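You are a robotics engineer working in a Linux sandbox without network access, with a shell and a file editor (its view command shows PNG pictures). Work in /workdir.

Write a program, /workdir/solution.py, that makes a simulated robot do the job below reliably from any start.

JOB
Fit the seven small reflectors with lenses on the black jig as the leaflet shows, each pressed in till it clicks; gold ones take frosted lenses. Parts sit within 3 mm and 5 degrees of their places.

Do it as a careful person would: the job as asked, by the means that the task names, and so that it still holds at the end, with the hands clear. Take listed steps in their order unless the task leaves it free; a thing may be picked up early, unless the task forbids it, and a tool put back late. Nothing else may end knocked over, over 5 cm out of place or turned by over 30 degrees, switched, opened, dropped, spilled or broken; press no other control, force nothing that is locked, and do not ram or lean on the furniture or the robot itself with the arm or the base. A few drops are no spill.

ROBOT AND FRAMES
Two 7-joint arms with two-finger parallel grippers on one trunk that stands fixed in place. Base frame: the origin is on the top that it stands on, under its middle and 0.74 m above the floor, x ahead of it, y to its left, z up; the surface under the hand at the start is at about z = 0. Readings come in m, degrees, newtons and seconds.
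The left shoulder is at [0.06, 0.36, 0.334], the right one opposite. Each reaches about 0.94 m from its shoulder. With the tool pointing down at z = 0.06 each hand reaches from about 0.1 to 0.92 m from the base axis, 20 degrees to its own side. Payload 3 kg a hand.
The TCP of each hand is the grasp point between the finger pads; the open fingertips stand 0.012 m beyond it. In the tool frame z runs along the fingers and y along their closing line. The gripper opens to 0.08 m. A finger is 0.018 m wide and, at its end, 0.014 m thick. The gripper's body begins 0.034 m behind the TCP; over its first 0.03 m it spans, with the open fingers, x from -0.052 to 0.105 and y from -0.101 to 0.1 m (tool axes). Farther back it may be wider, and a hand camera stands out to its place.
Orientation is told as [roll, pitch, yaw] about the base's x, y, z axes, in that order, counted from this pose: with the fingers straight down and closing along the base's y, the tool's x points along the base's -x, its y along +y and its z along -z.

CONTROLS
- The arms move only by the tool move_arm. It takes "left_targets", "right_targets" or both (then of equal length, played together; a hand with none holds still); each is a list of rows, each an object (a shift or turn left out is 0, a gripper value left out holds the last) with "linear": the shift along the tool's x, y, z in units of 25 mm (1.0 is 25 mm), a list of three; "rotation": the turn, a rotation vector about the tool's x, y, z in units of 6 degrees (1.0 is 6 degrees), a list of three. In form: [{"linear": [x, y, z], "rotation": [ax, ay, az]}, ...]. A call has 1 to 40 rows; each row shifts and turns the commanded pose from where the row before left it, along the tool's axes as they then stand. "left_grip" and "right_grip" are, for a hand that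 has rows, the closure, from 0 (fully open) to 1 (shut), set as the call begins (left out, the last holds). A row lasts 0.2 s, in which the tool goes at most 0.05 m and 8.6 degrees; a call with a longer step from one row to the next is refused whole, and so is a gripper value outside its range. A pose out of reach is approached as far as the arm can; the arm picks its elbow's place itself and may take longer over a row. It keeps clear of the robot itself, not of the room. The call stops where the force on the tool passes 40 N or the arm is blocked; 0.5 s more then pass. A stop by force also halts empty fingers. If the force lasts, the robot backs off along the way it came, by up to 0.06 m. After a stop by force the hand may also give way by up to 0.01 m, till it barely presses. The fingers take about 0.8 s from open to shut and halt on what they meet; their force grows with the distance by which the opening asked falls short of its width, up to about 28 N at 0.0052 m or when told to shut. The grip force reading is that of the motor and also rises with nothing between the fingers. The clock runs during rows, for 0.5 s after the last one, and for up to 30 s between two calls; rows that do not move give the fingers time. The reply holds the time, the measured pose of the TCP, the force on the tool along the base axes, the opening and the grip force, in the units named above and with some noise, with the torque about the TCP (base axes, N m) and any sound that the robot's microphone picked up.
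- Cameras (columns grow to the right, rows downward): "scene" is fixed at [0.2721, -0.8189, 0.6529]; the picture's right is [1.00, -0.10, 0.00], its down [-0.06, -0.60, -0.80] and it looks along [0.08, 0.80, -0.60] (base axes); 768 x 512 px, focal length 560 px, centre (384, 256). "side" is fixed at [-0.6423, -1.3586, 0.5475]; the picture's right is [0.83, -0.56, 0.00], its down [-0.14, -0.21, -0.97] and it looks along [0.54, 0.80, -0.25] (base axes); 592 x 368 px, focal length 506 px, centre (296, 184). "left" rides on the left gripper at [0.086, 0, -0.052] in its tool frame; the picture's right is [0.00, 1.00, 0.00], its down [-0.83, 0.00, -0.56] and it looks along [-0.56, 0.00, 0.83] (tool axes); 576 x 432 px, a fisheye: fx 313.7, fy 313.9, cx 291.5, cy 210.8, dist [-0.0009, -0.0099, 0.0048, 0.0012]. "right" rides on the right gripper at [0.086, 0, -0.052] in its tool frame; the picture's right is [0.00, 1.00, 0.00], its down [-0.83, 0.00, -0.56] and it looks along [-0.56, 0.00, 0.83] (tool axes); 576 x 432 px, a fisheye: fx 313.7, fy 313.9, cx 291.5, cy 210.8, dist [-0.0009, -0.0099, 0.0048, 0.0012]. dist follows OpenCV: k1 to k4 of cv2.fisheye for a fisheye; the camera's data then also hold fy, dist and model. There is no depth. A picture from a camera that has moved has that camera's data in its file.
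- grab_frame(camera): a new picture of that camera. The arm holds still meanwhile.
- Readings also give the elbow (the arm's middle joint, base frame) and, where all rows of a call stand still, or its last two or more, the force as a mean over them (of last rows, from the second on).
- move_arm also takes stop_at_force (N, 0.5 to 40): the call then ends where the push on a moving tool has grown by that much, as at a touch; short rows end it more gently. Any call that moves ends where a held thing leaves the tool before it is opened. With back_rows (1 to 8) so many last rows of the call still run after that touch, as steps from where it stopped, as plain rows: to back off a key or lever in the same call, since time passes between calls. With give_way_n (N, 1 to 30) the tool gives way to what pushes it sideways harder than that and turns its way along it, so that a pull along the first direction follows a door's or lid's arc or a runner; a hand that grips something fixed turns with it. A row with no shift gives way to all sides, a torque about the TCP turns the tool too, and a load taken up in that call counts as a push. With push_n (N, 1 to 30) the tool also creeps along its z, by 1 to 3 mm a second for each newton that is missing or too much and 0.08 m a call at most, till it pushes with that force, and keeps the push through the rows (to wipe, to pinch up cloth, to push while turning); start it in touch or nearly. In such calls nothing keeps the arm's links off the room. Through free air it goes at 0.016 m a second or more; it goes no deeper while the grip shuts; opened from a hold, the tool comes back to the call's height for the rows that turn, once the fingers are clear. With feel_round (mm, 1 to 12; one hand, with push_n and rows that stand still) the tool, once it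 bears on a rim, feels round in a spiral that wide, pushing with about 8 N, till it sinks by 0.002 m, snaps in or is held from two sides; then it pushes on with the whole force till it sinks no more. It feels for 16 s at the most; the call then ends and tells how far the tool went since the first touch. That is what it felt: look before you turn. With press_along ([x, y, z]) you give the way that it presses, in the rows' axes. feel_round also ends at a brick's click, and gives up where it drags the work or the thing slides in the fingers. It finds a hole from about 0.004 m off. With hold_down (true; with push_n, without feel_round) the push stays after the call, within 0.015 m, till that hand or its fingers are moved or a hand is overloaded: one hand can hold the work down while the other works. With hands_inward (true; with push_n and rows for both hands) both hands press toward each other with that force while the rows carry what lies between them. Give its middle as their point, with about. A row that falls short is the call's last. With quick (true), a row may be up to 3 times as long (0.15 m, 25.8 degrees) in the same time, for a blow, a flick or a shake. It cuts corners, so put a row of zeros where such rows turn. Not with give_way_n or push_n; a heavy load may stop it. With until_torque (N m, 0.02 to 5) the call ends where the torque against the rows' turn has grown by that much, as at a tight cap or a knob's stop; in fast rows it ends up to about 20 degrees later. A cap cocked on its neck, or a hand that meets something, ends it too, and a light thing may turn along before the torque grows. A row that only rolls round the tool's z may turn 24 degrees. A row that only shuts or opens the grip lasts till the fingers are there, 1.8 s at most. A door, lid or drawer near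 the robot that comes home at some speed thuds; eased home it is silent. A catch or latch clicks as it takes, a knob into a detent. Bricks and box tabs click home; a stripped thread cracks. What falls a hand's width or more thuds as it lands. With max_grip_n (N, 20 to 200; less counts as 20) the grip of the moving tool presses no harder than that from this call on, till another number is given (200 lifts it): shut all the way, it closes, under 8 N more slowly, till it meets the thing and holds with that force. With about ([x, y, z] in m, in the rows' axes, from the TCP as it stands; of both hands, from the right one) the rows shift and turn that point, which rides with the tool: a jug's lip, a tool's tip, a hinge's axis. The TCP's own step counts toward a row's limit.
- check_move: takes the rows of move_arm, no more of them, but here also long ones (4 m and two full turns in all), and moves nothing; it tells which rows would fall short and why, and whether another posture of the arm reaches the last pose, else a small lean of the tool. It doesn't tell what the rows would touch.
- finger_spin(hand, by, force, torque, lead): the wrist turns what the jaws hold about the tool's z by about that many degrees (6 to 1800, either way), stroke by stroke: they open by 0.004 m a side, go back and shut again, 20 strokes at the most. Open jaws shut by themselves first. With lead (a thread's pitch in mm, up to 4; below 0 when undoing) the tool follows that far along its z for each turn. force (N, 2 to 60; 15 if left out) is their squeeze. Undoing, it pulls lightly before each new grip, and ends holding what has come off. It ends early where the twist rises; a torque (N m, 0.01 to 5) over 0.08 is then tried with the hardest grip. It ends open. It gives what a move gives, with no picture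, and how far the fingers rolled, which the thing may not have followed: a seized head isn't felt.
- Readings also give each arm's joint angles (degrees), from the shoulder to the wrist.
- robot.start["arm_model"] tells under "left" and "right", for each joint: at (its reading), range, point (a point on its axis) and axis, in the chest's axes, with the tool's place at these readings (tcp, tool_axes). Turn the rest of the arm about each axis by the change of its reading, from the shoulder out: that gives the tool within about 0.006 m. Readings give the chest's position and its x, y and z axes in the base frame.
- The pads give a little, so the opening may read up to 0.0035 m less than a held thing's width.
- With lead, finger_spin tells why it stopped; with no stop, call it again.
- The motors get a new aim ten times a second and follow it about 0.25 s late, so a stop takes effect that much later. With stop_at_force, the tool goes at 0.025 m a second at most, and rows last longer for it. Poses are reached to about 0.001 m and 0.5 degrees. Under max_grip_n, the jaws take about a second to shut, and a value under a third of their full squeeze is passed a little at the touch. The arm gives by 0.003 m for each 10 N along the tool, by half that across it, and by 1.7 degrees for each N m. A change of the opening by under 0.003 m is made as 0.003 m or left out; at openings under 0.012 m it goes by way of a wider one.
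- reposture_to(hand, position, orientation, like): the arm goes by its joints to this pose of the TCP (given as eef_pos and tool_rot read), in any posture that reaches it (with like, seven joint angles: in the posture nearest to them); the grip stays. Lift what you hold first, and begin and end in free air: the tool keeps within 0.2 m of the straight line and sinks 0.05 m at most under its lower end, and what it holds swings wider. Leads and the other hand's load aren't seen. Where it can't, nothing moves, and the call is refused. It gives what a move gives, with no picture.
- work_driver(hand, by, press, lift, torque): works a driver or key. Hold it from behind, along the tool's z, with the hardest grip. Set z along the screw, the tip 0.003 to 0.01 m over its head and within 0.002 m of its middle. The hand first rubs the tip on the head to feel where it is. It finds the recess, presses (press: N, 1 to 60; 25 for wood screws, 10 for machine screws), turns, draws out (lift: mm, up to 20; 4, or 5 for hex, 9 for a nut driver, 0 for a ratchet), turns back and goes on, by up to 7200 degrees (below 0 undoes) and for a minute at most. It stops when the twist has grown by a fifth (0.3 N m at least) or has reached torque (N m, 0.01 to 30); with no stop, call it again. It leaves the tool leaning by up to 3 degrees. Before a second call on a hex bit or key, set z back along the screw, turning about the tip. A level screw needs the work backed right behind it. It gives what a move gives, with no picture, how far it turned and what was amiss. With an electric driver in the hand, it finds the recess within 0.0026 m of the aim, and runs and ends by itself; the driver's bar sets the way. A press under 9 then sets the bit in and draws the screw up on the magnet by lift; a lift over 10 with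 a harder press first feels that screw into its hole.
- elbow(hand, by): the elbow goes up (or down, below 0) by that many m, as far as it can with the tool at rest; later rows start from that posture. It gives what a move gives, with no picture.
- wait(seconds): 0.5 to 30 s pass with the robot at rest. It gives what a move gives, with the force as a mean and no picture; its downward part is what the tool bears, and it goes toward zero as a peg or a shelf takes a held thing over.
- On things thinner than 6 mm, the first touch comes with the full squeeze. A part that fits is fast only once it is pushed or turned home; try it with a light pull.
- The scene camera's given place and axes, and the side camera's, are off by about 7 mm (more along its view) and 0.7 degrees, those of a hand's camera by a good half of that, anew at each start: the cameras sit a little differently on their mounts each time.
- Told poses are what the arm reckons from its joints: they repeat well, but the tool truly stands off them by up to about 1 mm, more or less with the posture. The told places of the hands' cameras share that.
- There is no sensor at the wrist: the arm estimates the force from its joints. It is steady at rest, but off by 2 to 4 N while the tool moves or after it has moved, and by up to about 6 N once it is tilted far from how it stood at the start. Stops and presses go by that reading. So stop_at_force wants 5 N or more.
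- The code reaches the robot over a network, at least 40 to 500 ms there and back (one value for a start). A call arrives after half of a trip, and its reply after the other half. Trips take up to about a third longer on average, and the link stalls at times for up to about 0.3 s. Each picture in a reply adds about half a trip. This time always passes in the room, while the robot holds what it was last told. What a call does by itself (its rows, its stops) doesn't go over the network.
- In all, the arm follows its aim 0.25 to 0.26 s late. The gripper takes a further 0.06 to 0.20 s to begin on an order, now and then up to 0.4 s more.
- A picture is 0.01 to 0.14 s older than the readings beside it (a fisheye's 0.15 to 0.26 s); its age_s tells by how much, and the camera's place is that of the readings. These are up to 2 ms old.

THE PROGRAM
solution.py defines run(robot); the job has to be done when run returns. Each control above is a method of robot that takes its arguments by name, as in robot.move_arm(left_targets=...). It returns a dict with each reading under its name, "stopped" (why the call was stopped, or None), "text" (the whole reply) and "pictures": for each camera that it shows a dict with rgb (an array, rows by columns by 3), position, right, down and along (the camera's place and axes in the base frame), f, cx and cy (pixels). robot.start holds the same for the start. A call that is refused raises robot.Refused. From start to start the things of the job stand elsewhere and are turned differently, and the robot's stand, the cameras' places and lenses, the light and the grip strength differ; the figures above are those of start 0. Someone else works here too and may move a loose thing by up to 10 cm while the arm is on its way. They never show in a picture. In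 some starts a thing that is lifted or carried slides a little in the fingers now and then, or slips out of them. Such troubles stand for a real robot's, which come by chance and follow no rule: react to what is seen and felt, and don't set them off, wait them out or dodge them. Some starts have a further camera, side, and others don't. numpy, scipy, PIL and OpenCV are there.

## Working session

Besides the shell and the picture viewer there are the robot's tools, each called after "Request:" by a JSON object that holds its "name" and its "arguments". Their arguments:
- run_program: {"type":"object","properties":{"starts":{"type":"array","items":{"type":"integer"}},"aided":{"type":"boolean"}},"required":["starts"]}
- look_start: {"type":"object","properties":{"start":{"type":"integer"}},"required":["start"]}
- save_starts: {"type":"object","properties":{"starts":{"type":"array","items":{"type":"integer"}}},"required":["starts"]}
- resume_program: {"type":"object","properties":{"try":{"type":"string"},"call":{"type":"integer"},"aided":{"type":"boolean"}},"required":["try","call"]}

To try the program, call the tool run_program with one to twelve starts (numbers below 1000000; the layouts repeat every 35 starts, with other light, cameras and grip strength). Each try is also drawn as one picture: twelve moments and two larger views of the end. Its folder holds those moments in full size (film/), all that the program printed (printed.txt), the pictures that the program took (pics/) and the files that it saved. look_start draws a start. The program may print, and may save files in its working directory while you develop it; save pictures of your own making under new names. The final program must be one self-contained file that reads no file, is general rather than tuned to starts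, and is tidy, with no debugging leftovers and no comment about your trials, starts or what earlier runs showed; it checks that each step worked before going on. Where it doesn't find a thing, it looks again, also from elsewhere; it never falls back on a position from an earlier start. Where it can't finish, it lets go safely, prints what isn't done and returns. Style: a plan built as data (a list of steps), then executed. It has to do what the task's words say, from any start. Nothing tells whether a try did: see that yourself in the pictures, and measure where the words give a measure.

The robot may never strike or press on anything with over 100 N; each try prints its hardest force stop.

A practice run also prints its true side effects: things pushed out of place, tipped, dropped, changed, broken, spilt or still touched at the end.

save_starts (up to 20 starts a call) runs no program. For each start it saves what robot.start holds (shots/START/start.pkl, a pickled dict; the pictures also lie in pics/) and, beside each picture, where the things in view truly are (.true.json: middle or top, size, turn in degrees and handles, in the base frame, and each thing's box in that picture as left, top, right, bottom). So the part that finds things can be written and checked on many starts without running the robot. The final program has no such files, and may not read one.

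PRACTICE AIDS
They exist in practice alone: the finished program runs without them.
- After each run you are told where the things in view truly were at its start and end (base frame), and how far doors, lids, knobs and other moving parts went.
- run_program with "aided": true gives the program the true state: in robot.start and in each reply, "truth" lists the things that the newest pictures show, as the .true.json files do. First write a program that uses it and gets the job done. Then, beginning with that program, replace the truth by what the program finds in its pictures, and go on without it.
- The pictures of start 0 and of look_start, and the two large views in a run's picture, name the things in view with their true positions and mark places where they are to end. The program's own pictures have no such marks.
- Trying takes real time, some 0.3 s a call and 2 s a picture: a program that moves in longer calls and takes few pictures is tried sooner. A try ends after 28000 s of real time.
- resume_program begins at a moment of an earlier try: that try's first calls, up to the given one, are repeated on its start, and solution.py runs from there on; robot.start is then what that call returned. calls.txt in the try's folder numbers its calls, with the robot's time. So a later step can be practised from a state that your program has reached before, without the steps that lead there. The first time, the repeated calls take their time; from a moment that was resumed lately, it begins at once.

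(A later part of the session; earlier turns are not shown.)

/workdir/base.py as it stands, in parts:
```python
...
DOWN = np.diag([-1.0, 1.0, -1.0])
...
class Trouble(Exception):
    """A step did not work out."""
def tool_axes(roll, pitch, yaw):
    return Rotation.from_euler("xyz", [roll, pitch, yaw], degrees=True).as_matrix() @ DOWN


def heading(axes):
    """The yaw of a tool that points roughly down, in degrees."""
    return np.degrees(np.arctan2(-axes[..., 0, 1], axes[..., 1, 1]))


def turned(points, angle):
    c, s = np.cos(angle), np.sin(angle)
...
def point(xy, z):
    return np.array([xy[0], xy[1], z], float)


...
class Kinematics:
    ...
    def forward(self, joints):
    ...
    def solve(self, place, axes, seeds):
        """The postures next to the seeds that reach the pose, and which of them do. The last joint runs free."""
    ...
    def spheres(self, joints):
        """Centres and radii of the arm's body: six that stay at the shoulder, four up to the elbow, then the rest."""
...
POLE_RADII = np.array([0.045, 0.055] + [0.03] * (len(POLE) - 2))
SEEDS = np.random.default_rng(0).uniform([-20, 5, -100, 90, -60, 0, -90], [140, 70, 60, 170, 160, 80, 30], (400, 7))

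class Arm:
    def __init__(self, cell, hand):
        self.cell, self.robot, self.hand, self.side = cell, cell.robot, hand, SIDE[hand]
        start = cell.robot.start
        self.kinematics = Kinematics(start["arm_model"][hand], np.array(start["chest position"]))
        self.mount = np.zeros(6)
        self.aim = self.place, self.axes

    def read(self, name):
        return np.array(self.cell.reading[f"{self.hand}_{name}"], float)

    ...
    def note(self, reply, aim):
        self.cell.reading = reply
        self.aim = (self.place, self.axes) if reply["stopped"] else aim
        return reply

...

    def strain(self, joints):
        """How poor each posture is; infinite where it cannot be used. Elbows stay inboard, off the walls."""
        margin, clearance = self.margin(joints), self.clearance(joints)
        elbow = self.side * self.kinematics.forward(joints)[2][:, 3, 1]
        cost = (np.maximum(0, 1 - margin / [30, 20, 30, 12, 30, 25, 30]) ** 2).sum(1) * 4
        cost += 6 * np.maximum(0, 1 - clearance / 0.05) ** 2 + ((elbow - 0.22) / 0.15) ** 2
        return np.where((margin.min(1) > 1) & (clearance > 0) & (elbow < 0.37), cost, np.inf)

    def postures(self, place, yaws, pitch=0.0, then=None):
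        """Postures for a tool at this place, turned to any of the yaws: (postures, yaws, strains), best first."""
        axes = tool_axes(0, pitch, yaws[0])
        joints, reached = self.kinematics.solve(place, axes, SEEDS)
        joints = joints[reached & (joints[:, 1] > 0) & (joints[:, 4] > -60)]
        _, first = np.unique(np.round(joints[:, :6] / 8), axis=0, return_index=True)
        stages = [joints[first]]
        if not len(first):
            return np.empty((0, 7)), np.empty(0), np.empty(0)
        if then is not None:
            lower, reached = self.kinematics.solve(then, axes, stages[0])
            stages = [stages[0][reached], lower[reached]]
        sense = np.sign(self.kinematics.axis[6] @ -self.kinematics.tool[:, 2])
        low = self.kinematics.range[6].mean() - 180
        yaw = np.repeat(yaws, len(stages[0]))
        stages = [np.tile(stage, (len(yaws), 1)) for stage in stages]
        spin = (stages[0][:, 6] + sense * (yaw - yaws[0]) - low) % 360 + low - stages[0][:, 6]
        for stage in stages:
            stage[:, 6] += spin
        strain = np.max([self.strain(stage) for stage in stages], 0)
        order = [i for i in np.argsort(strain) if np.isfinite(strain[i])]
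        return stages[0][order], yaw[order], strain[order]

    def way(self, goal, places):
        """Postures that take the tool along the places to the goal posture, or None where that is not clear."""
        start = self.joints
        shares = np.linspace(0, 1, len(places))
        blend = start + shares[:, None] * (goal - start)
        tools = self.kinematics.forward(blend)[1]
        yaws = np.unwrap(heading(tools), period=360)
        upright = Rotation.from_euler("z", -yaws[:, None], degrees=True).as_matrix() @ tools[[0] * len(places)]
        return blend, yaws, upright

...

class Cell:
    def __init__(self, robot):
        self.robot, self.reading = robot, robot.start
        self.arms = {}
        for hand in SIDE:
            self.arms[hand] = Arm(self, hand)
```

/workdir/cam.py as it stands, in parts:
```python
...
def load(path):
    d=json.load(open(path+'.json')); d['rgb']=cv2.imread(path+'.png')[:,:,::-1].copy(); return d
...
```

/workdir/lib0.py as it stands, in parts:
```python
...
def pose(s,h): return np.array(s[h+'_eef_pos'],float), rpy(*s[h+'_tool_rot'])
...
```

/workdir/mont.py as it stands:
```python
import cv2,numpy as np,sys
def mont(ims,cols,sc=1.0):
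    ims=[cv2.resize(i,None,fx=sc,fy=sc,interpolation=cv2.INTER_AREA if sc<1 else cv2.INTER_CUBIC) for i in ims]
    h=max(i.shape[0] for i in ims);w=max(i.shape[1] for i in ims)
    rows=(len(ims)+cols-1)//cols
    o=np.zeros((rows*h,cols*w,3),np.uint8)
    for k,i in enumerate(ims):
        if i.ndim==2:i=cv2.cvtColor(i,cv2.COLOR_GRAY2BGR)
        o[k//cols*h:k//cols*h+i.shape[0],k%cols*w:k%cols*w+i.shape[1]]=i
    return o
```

```bash
cd /workdir; cat > t4.py <<'E'
from base import *
import pickle,json,time
np.set_printoptions(linewidth=200,suppress=True,precision=3)
class R: pass
r=R();r.start=pickle.load(open(f'shots/0/start.pkl','rb'));c=Cell(r);c.reading=dict(c.reading)
c.reading['right_joint angles']=[0,-35,0,120,0,95,0]
a=c.arms['left'];K=a.kinematics
S=np.random.default_rng(0).uniform(K.range[:,0],K.range[:,1],(6000,7))
for p in ([0.286,0.389,0.10],[0.286,0.389,0.044],[0.216,0.466,0.06],[0.195,0.341,0.10],[0.23,0.41,0.1],[0.23,0.41,0.044]):
    q,ok=K.solve(np.array(p),tool_axes(0,0,0),S);q=q[ok&(q[:,1]>0)];q[:,6]=(q[:,6]+180)%360-180
    P=K.forward(q)[2];print(p,len(q))
    ce,ra=K.spheres(q)
    D=np.linalg.norm(ce[:,12:,None]-ce[:,None,:6],axis=-1)-ra[12:,None]-ra[:6]
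    _,f=np.unique(np.round(np.c_[P[:,3,1]/0.06,q[:,4]/60]),axis=0,return_index=True)
    for i in f: 
      if P[i,3,1]>0.05 and P[i,3,1]<0.6: print('   ',q[i].round(0),P[i,3],P[i,4],D[i].min().round(3),np.unravel_index(D[i].argmin(),D[i].shape)[0]+12,np.unravel_index(D[i].argmin(),D[i].shape)[1])
E
python3 t4.py
```

```text
[0.286, 0.389, 0.1] 207
    [  68.   29.  -91.  165. -115.  -33.   97.] [0.195 0.248 0.61 ] [0.296 0.477 0.307] 0.057 13 5
    [  67.   24.  -89.  163. -122.  -29.  103.] [0.187 0.273 0.622] [0.306 0.475 0.307] 0.059 21 1
    [  53.   11.  -70.  158. -151.  -21.  136.] [0.174 0.337 0.64 ] [0.35  0.45  0.307] 0.059 21 1
    [  55.   11.  -72.  158. -149.  -21.  134.] [0.174 0.334 0.639] [0.347 0.452 0.307] 0.059 21 1
    [ -70.   12.   73.  158.  148.  -21. -148.] [0.164 0.415 0.639] [0.361 0.342 0.307] 0.059 21 1
    [ -65.   10.   66.  157.  154.  -21. -155.] [0.165 0.406 0.64 ] [0.366 0.352 0.307] 0.059 21 1
    [ -82.   25.   90.  164.  120.  -30. -116.] [0.161 0.483 0.619] [0.325 0.31  0.307] 0.052 14 4
[0.286, 0.389, 0.044] 847
    [107.  52. -73. 174. 103.  51. -65.] [0.056 0.084 0.508] [0.249 0.309 0.251] -0.002 14 5
    [106.  49. -73. 174. 102.  48. -66.] [0.066 0.093 0.522] [0.25  0.309 0.251] -0.002 14 5
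    [ 95.  30. -70. 173.  97.  28. -70.] [0.121 0.173 0.595] [0.256 0.306 0.251] 0.002 14 5
    [ 50.  35. -70. 169. -86. -33.  69.] [0.25  0.251 0.576] [0.255 0.471 0.251] 0.032 13 5
    [ 81.  18. -61. 172.  94.  16. -73.] [0.152 0.237 0.623] [0.26  0.305 0.251] 0.009 14 5
    [ 44.  27. -67. 170. -88. -24.  68.] [0.235 0.296 0.602] [0.252 0.47  0.251] 0.032 13 5
    [ 15.   8.   1. 172.  90.  -0. -74.] [0.183 0.327 0.635] [0.262 0.304 0.251] 0.03 14 3
    [ 57.  11. -40. 172.  92.   7. -74.] [0.17  0.285 0.633] [0.261 0.304 0.251] 0.026 14 5
    [  -3.   16.  -10.  154. -164.  -10.  152.] [0.225 0.382 0.615] [0.364 0.431 0.251] 0.05 21 1
    [  19.   14.  -45.  168. -101.  -10.   76.] [0.207 0.372 0.626] [0.264 0.474 0.251] 0.05 21 1
    [  9.  10. -37. 173. -84.  -6.  56.] [0.187 0.39  0.634] [0.237 0.462 0.251] 0.042 13 5
    [ -3.   9.  18. 172.  88.  -3. -74.] [0.187 0.342 0.635] [0.262 0.304 0.251] 0.029 14 3
    [ -19.   16.   24.  158.  141.  -10. -138.] [0.22  0.379 0.618] [0.351 0.33  0.251] 0.05 21 1
    [ -12.   16.   10.  154.  164.  -10. -167.] [0.225 0.38  0.615] [0.372 0.369 0.251] 0.05 21 1
    [-34.   8.   4. 172. -90.   1.  60.] [0.168 0.427 0.635] [0.242 0.465 0.251] 0.05 13 3
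    [-11.   9. -18. 172. -88.  -3.  59.] [0.178 0.409 0.635] [0.241 0.465 0.251] 0.049 13 3
    [-54.  22.  63. 170.  90. -19. -82.] [0.21  0.439 0.613] [0.274 0.302 0.251] 0.018 14 4
    [-45.  17.  56. 170.  93. -14. -83.] [0.205 0.407 0.623] [0.275 0.302 0.251] 0.023 14 4
    [-83.  13.  49. 172. -93.  10.  59.] [0.138 0.474 0.63 ] [0.24  0.464 0.251] 0.033 13 4
    [-56.  24.  65. 170.  89. -22. -82.] [0.212 0.452 0.608] [0.274 0.302 0.251] 0.017 14 4
    [-112.   33.   71.  173.  -98.   31.   55.] [0.06  0.569 0.585] [0.235 0.461 0.251] 0.015 13 4
    [-65.  35.  70. 169.  86. -33. -84.] [0.217 0.513 0.576] [0.277 0.302 0.251] 0.017 14 4
[0.216, 0.466, 0.06] 171
    [ -19.    9.  -26.  163. -154.   -9.  110.] [0.166 0.434 0.634] [0.246 0.549 0.267] 0.035 21 1
    [   1.    9.  -55.  169. -125.   -9.   71.] [0.158 0.426 0.639] [0.188 0.549 0.267] 0.035 21 1
    [ -61.    9.   43.  167.  137.   -9. -155.] [0.163 0.428 0.637] [0.296 0.429 0.267] 0.035 21 1
    [-44.   9.  16. 162. 164.  -9. 168.] [0.17  0.433 0.633] [0.302 0.485 0.267] 0.035 21 1
[0.195, 0.341, 0.1] 24
    [ 136.   10. -141.  174. -156.  -16.  151.] [0.102 0.328 0.657] [0.272 0.383 0.307] -0.029 21 2
    [ 138.   10. -143.  173. -158.  -15.  154.] [0.102 0.33  0.657] [0.274 0.38  0.307] -0.029 21 2
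    [-127.    9.  145.  173.  161.  -15. -142.] [0.108 0.373 0.657] [0.265 0.287 0.307] -0.029 21 2
[0.23, 0.41, 0.1] 121
    [  74.   17. -108.  171. -131.  -22.   98.] [0.154 0.315 0.644] [0.242 0.497 0.307] 0.011 15 5
    [  79.    9. -108.  167. -151.  -18.  123.] [0.142 0.35  0.65 ] [0.278 0.484 0.307] 0.012 15 5
    [  77.   12. -108.  168. -144.  -19.  114.] [0.145 0.34  0.649] [0.266 0.49  0.307] 0.011 15 5
    [-109.   13.  108.  169.  140.  -20. -142.] [0.119 0.43  0.648] [0.299 0.356 0.307] 0.011 15 4
    [-118.    5.  108.  165.  164.  -17. -174.] [0.129 0.397 0.651] [0.318 0.401 0.307] 0.013 15 4
    [-104.   24.  107.  174.  120.  -26. -118.] [0.111 0.48  0.634] [0.272 0.333 0.307] 0.011 15 4
[0.23, 0.41, 0.044] 385
    [  30.    8.  -19.  174.  117.    3. -106.] [0.178 0.323 0.636] [0.254 0.325 0.251] 0.005 21 1
    [  -1.    9.    7.  170.  129.   -1. -123.] [0.19  0.352 0.634] [0.278 0.336 0.251] 0.005 21 1
    [ -16.   12.    8.  164.  161.   -5. -169.] [0.202 0.388 0.627] [0.316 0.394 0.251] 0.005 21 1
    [ -17.   12.   -7.  163. -164.   -5.  140.] [0.196 0.412 0.627] [0.298 0.466 0.251] 0.005 21 1
    [ -30.    9.   -8.  170. -130.   -2.   92.] [0.167 0.436 0.633] [0.232 0.498 0.251] 0.005 21 1
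    [ -16.   12.    7.  163.  164.   -5. -173.] [0.203 0.39  0.627] [0.317 0.4   0.251] 0.005 21 1
    [ -57.    8.   14.  173. -118.    2.   75.] [0.143 0.452 0.636] [0.207 0.495 0.251] 0.005 21 1
```

```bash
cd /workdir; python3 -c "
from mont import *
ims=[]
for f in ('runs/004_start0/pics/004_right.png','runs/004_start0/pics/027_left.png','runs/005_start4/pics/007_left.png'):
    i=cv2.imread(f)[::-1,::-1]
    i=(255*(i/255.)**0.5).astype(np.uint8)
    ims+=[i[20:150,70:200],i[20:150,370:500]]
cv2.imwrite('v/a.png',mont(ims[::2]+ims[1::2],3,4.5))
"
```

```text
(no output)
```

View /workdir/v/a.png

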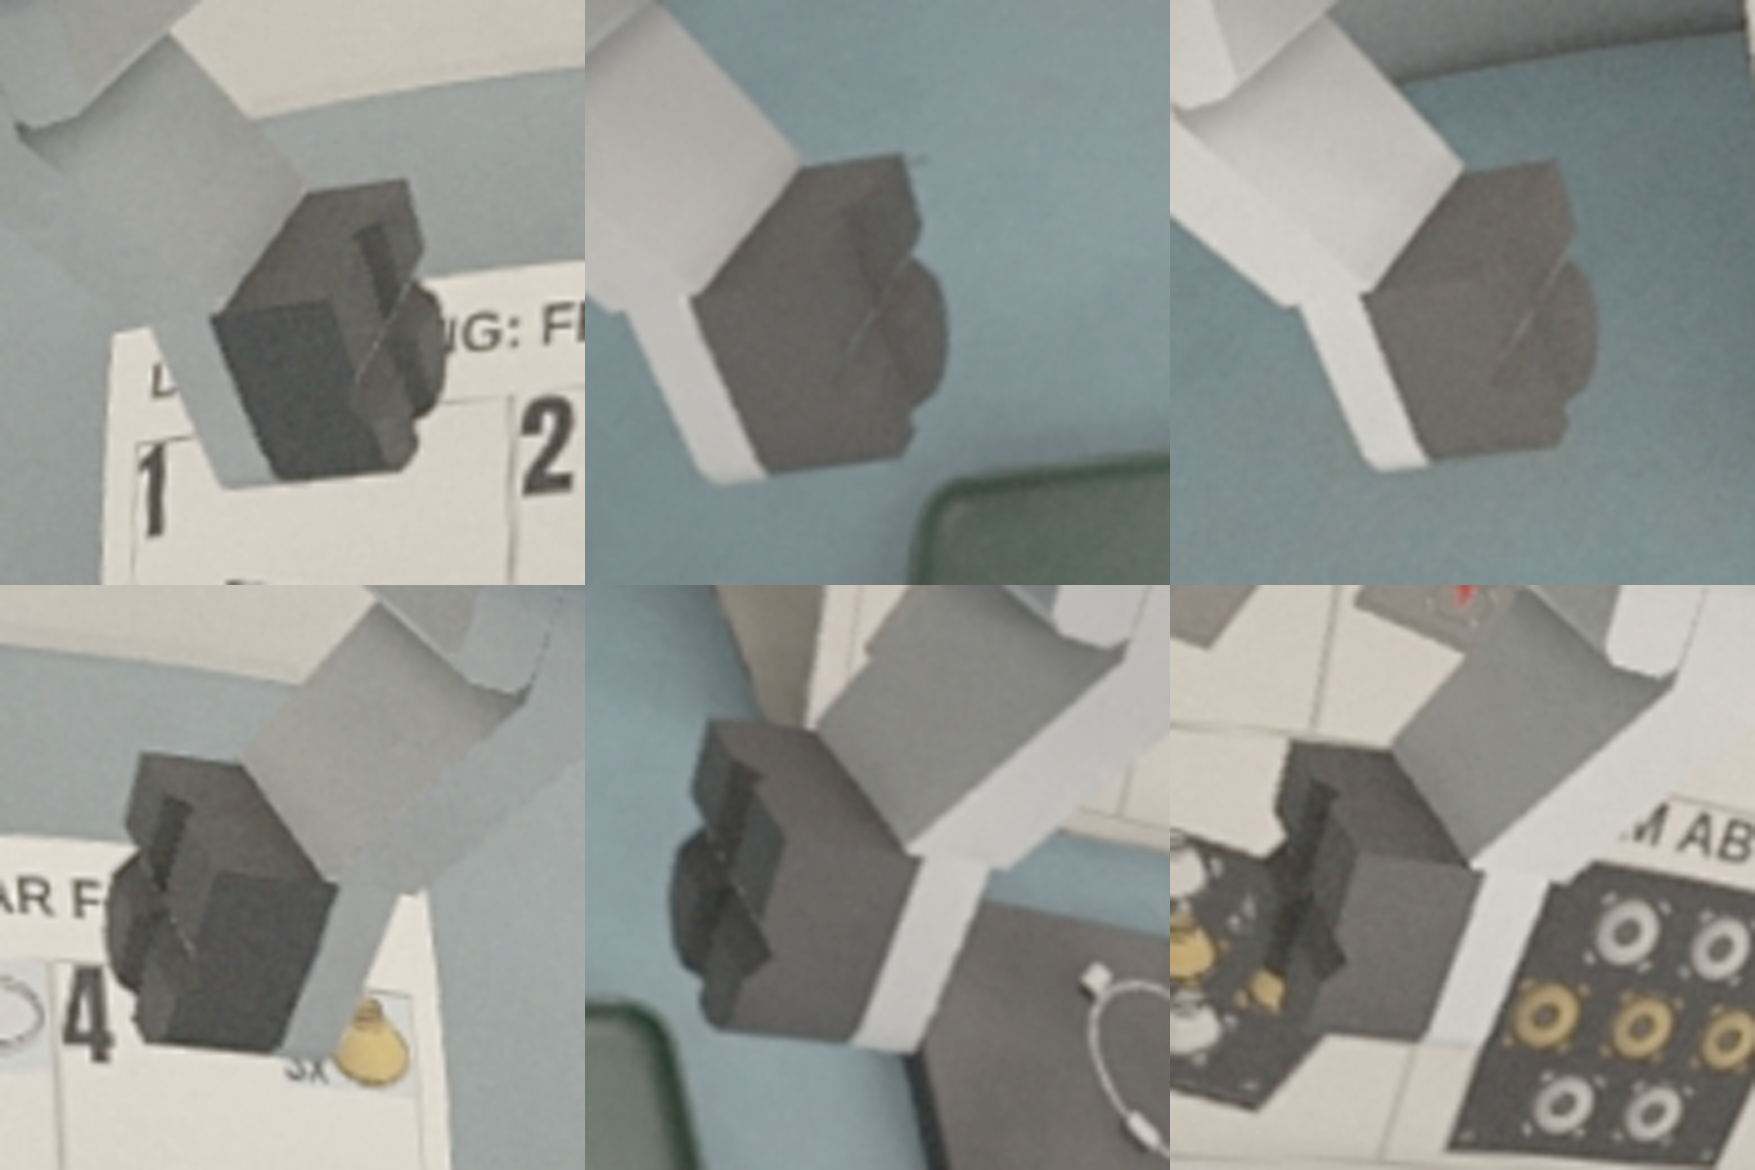

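```bash
cd /workdir; python3 - <<'E'
t=open('base.py').read()
i=t.index("    def strain(self, joints):");j=t.index("class Cell:")
new='''    def strain(self, joints):
        """How poor each posture is; infinite where it cannot be used. Elbows stay inboard, off the walls."""
        margin, clearance = self.margin(joints), self.clearance(joints)
        elbow = self.side * self.kinematics.forward(joints)[2][:, 3, 1]
        cost = 4 * (np.maximum(0, 1 - margin / [30, 20, 30, 14, 30, 25, 30]) ** 2).sum(1)
        cost += 6 * np.maximum(0, 1 - clearance / 0.05) ** 2 + ((elbow - 0.24) / 0.18) ** 2
        return np.where((margin.min(1) > 1) & (clearance > 0) & (elbow < self.elbow_limit), cost, np.inf)

    def postures(self, places, axes, extra=0.0):
        """(posture, index) pairs, best first, for the pose of each index; places holds stages to pass in turn."""
        index = np.arange(len(SEEDS)) % len(axes)
        joints, strain, first = SEEDS, 0.0, None
        for stage in places:
            joints, reached = self.kinematics.solve(np.broadcast_to(stage, (len(axes), 3))[index], axes[index], joints)
            if first is None:
                low = self.kinematics.range[6].mean() - 180
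                joints[:, 6] = (joints[:, 6] - low) % 360 + low
                reached &= joints[:, 1] > 0
                first, strain = joints, np.zeros(len(joints))
            joints, first, index, strain = joints[reached], first[reached], index[reached], strain[reached]
            if len(joints):
                strain = np.maximum(strain, self.strain(joints))
            else:
                return []
        strain += np.broadcast_to(extra, len(axes))[index]
        return [(first[i], index[i], strain[i]) for i in np.argsort(strain) if np.isfinite(strain[i])]

    def way(self, goal, slack):
        """The fewest postures that lead to the goal posture with the tool level between its two ends, or None."""
        shares = np.linspace(0, 1, 25)[:, None]
        blend = self.joints + shares * (goal - self.joints)
        tcp, tools, points, _ = self.kinematics.forward(blend)
        spoke = (tcp - points[:, 0]) @ [1, 1j, 0]
        angles = Rotation.from_matrix(tools @ DOWN).as_euler("xyz", degrees=True)
        ends = np.c_[abs(spoke), np.angle(spoke), tcp[:, 2], angles[:, :2]][[0, -1]]
        radius, bearing, height, roll, pitch = (ends[0] + shares * (ends[1] - ends[0])).T
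        places = np.c_[points[0, 0, :2] + radius[:, None] * np.c_[np.cos(bearing), np.sin(bearing)], height]
        axes = Rotation.from_euler("xyz", np.c_[roll, pitch, angles[:, 2]], degrees=True).as_matrix() @ DOWN
        path, reached = self.kinematics.solve(places, axes, blend)
        stops = [0]
        while stops[-1] < 24:
            i = stops[-1]
            for j in range(24, i, -1):
                leg = np.linspace(path[i], path[j], j - i + 1)
                stray = self.kinematics.forward(leg)[0] - places[i:j + 1]
                if (reached[j] and abs(stray[:, :2]).max() < 4 * slack and stray[:, 2].min() > -slack
                        and stray[:, 2].max() < 3 * slack and self.usable(leg)):
                    stops.append(j)
                    break
            else:
                return None
        return [(path[j], places[j], axes[j]) for j in stops[1:]]

    def usable(self, leg):
        elbow = self.side * self.kinematics.forward(leg)[2][:, 3, 1]
        clearance = self.clearance(leg)
        return (elbow.max() <= max(self.elbow_limit, elbow[0]) + 0.005 and self.margin(leg[1:]).min() > 0.5
                and clearance.min() >= min(0, clearance[0]))

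    def swing(self, joints, place, axes):
        angles = Rotation.from_matrix(axes @ DOWN).as_euler("xyz", degrees=True)
        reply = self.robot.reposture_to(hand=self.hand, position=np.asarray(place).tolist(),
                                        orientation=angles.tolist(), like=joints.tolist())
        return self.note(reply, (np.array(place), axes))

    def travel(self, places, axes, extra=0.0, slack=0.005):
        """Go in the best posture to one of the poses given; returns the index of that pose."""
        options = self.postures(places, axes, extra)
        options.sort(key=lambda option: option[2] + np.linalg.norm(option[0] - self.joints) / 150)
        for joints, index, _ in options[:40]:
            way = self.way(joints, slack)
            if way is None:
                continue
            way[-1] = joints, np.broadcast_to(places[0], (len(axes), 3))[index], axes[index]
            try:
                for leg in way:
                    if self.swing(*leg)["stopped"]:
                        raise Trouble(self.cell.reading["stopped"])
            except self.robot.Refused:
                continue
            return index
        raise Trouble(f"the {self.hand} arm finds no way to {np.round(places[0], 3)}")


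'''
t=t[:i]+new+t[j:]
t=t.replace("        self.mount = np.zeros(6)\n","        self.mount = np.zeros(6)\n        self.elbow_limit = 0.38\n")
t=t.replace("(400, 7))","(1500, 7))")
t=t.replace('''def heading(axes):
    """The yaw of a tool that points roughly down, in degrees."""
    return np.degrees(np.arctan2(-axes[..., 0, 1], axes[..., 1, 1]))


''','')
open('base.py','w').write(t)
E
cat > t3.py <<'E'
from base import *
import pickle,json,time
np.set_printoptions(linewidth=200,suppress=True,precision=3)
class R: pass
PY=np.array([(p,y) for p in (0,10,20) for y in np.arange(-180,180,15.)])
AX=np.array([tool_axes(0,*a) for a in PY])
for s in (0,1,2,4,13,15,23,25,27,33,34):
    r=R();r.start=pickle.load(open(f'shots/{s}/start.pkl','rb'));c=Cell(r);c.reading=dict(c.reading)
    T=json.load(open(f'shots/{s}/pics/000_scene.true.json'))['things']
    for h,key,zh,zg in (('left','lens',0.06,0.0175),('right','refl',0.10,0.044)):
        o='right' if h=='left' else 'left'
        c.reading[o+'_joint angles']=[0,-35,0,120,0,95,0]
        out=[]
        c.arms[h].elbow_limit=0.6 if h=='right' else max(0.38,np.mean([t['centre'][1] for t in T if key in t['name'] and 'leaf' not in t['name']])+0.1)
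        for t in T:
            if key in t['name'] and 'leaf' not in t['name']:
                t0=time.time();op=c.arms[h].postures([point(t['centre'],zh),point(t['centre'],zg)],AX,PY[:,0]/20)
                out.append((op[0][2],t['centre'],op[0][0].round(0),PY[op[0][1]],c.arms[h].clearance(op[0][0][None]),len(op),round(time.time()-t0,2)) if op else (99,t['centre'],0,[0,0]))
        out.sort(key=lambda x:-x[0])
        print(s,h,np.array([x[0] for x in out]).round(1),[int(x[3][0]) for x in out],*out[0][1:])
E
time python3 t3.py
```

```text
0 left [2.4 1.6 0.9 0.5 0.4 0.4 0.2] [0, 0, 0, 0, 0, 0, 0] [0.204, 0.28, 0.008] [ 10.   7.  35. 169. 146.  -7.  64.] [  0. 165.] [0.051] 20 0.15
0 right [2.1 1.8 1.3 1.1 0.6 0.1 0. ] [0, 0, 10, 20, 10, 0, 0] [0.258, -0.318, 0.021] [  92.   14.  -93.  164. -140.  -21.  -40.] [   0. -180.] [0.038] 19 0.14
1 left [2.3 1.1 1.1 1.  0.7 0.  0. ] [0, 0, 20, 10, 10, 0, 0] [0.216, 0.466, 0.008] [-64.   9.  48. 168. 132.  -9.  61.] [   0. -150.] [0.048] 22 0.14
1 right [1.1 1.1 1.  0.9 0.1 0.  0. ] [10, 10, 10, 10, 0, 0, 0] [0.188, -0.077, 0.021] [  90.   10.  -40.  152. -134.  -18.  -82.] [ 10. -90.] [0.071] 86 0.15
2 left [0.8 0.7 0.7 0.6 0.6 0.1 0.1] [0, 0, 0, 10, 10, 0, 0] [0.211, 0.242, 0.008] [ 14.  10.  38. 165. 142. -10.  75.] [  0. 165.] [0.071] 43 0.15
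2 right [6.3 3.2 2.1 1.1 0.9 0.8 0.2] [10, 0, 0, 10, 10, 10, 0] [0.229, -0.354, 0.021] [   7.    5.  -20.  162. -162.  -23. -165.] [ 10. -45.] [0.043] 6 0.14
4 left [1.4 1.  1.  0.7 0.  0.  0. ] [0, 20, 0, 10, 0, 0, 0] [0.246, 0.458, 0.008] [-53.  12.  39. 162. 140. -12.  54.] [   0. -150.] [0.087] 60 0.15
4 right [1.6 1.3 0.9 0.9 0.6 0.4 0. ] [0, 10, 10, 10, 10, 0, 0] [0.174, -0.173, 0.021] [-14.  15.  86. 162. 138. -23.  36.] [   0. -105.] [0.057] 18 0.14
13 left [1.7 1.1 1.1 0.9 0.2 0.  0. ] [0, 0, 20, 10, 0, 0, 0] [0.229, 0.46, 0.008] [-58.  10.  42. 165. 138. -10.  56.] [   0. -150.] [0.072] 31 0.14
13 right [1.3 1.1 0.9 0.7 0.1 0.  0. ] [10, 10, 10, 10, 0, 0, 0] [0.168, -0.061, 0.021] [-36.  19.  98. 164. -60.  34. -32.] [ 10. 150.] [0.051] 88 0.15
15 left [3.9 1.9 1.6 1.1 0.7 0.6 0.3] [0, 0, 0, 0, 10, 10, 0] [0.212, 0.412, 0.008] [  -4.    6.  -29.  168. -153.   -7.  -29.] [   0. -150.] [0.05] 9 0.14
15 right [1.3 1.  0.9 0.7 0.4 0.  0. ] [10, 10, 10, 10, 0, 0, 0] [0.259, -0.229, 0.021] [ 77.   1. -24. 163. 143. -13.  89.] [  10. -180.] [0.067] 70 0.15
23 left [1.9 1.  0.7 0.5 0.5 0.2 0.1] [0, 0, 10, 0, 0, 0, 0] [0.199, 0.254, 0.008] [ 17.   8.  36. 167. 145.  -8.  12.] [  0. 105.] [0.042] 31 0.15
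23 right [99.   6.3  3.4  1.6  1.2  1.2  0.9] [0, 10, 0, 0, 20, 10, 10] [0.195, -0.341, 0.021] 0 [0, 0]
25 left [0.8 0.8 0.7 0.6 0.2 0.1 0. ] [0, 0, 10, 0, 0, 0, 0] [0.294, 0.344, 0.008] [-26.  15.  42. 158. 136. -15. -32.] [ 0. 90.] [0.063] 139 0.17
25 right [7.9 5.6 1.8 1.5 1.3 0.9 0.6] [10, 0, 10, 10, 10, 10, 10] [0.214, -0.322, 0.021] [  12.    3.  -17.  165. -160.  -21. -159.] [ 10. -45.] [0.02] 1 0.13
27 left [1.9 1.2 0.7 0.6 0.5 0.2 0.1] [0, 0, 10, 0, 0, 0, 0] [0.219, 0.289, 0.008] [ -1.   7.  43. 169. 138.  -8.  38.] [  0. 135.] [0.05] 28 0.15
27 right [7.3 4.4 1.8 1.4 1.2 0.8 0.5] [10, 0, 10, 10, 20, 10, 0] [0.218, -0.327, 0.021] [  11.    3.  -17.  164. -160.  -22. -160.] [ 10. -45.] [0.024] 2 0.14
33 left [2.9 1.3 1.1 1.1 0.6 0.  0. ] [0, 20, 20, 0, 10, 0, 0] [0.212, 0.459, 0.008] [ -12.    8.  -36.  166. -145.   -9.  -67.] [   0. -165.] [0.064] 22 0.14
33 right [1.1 1.  0.8 0.6 0.1 0.  0. ] [20, 10, 10, 10, 0, 0, 0] [0.287, -0.17, 0.021] [138.  23. -91. 159.  37.  49. -19.] [20. 30.] [0.094] 242 0.19
34 left [3.3 1.5 1.1 1.  0.7 0.2 0. ] [0, 20, 10, 0, 10, 0, 0] [0.206, 0.447, 0.008] [ -12.    7.  -33.  168. -148.   -7.  -62.] [   0. -165.] [0.056] 20 0.14
34 right [1.5 1.2 0.9 0.8 0.4 0.4 0. ] [0, 10, 10, 10, 0, 0, 0] [0.181, -0.175, 0.021] [ 128.   14.  -83.  161. -140.  -22.  -83.] [  0. -90.] [0.059] 21 0.14
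real	0m32.951s
user	0m32.306s
sys	0m0.744s
```

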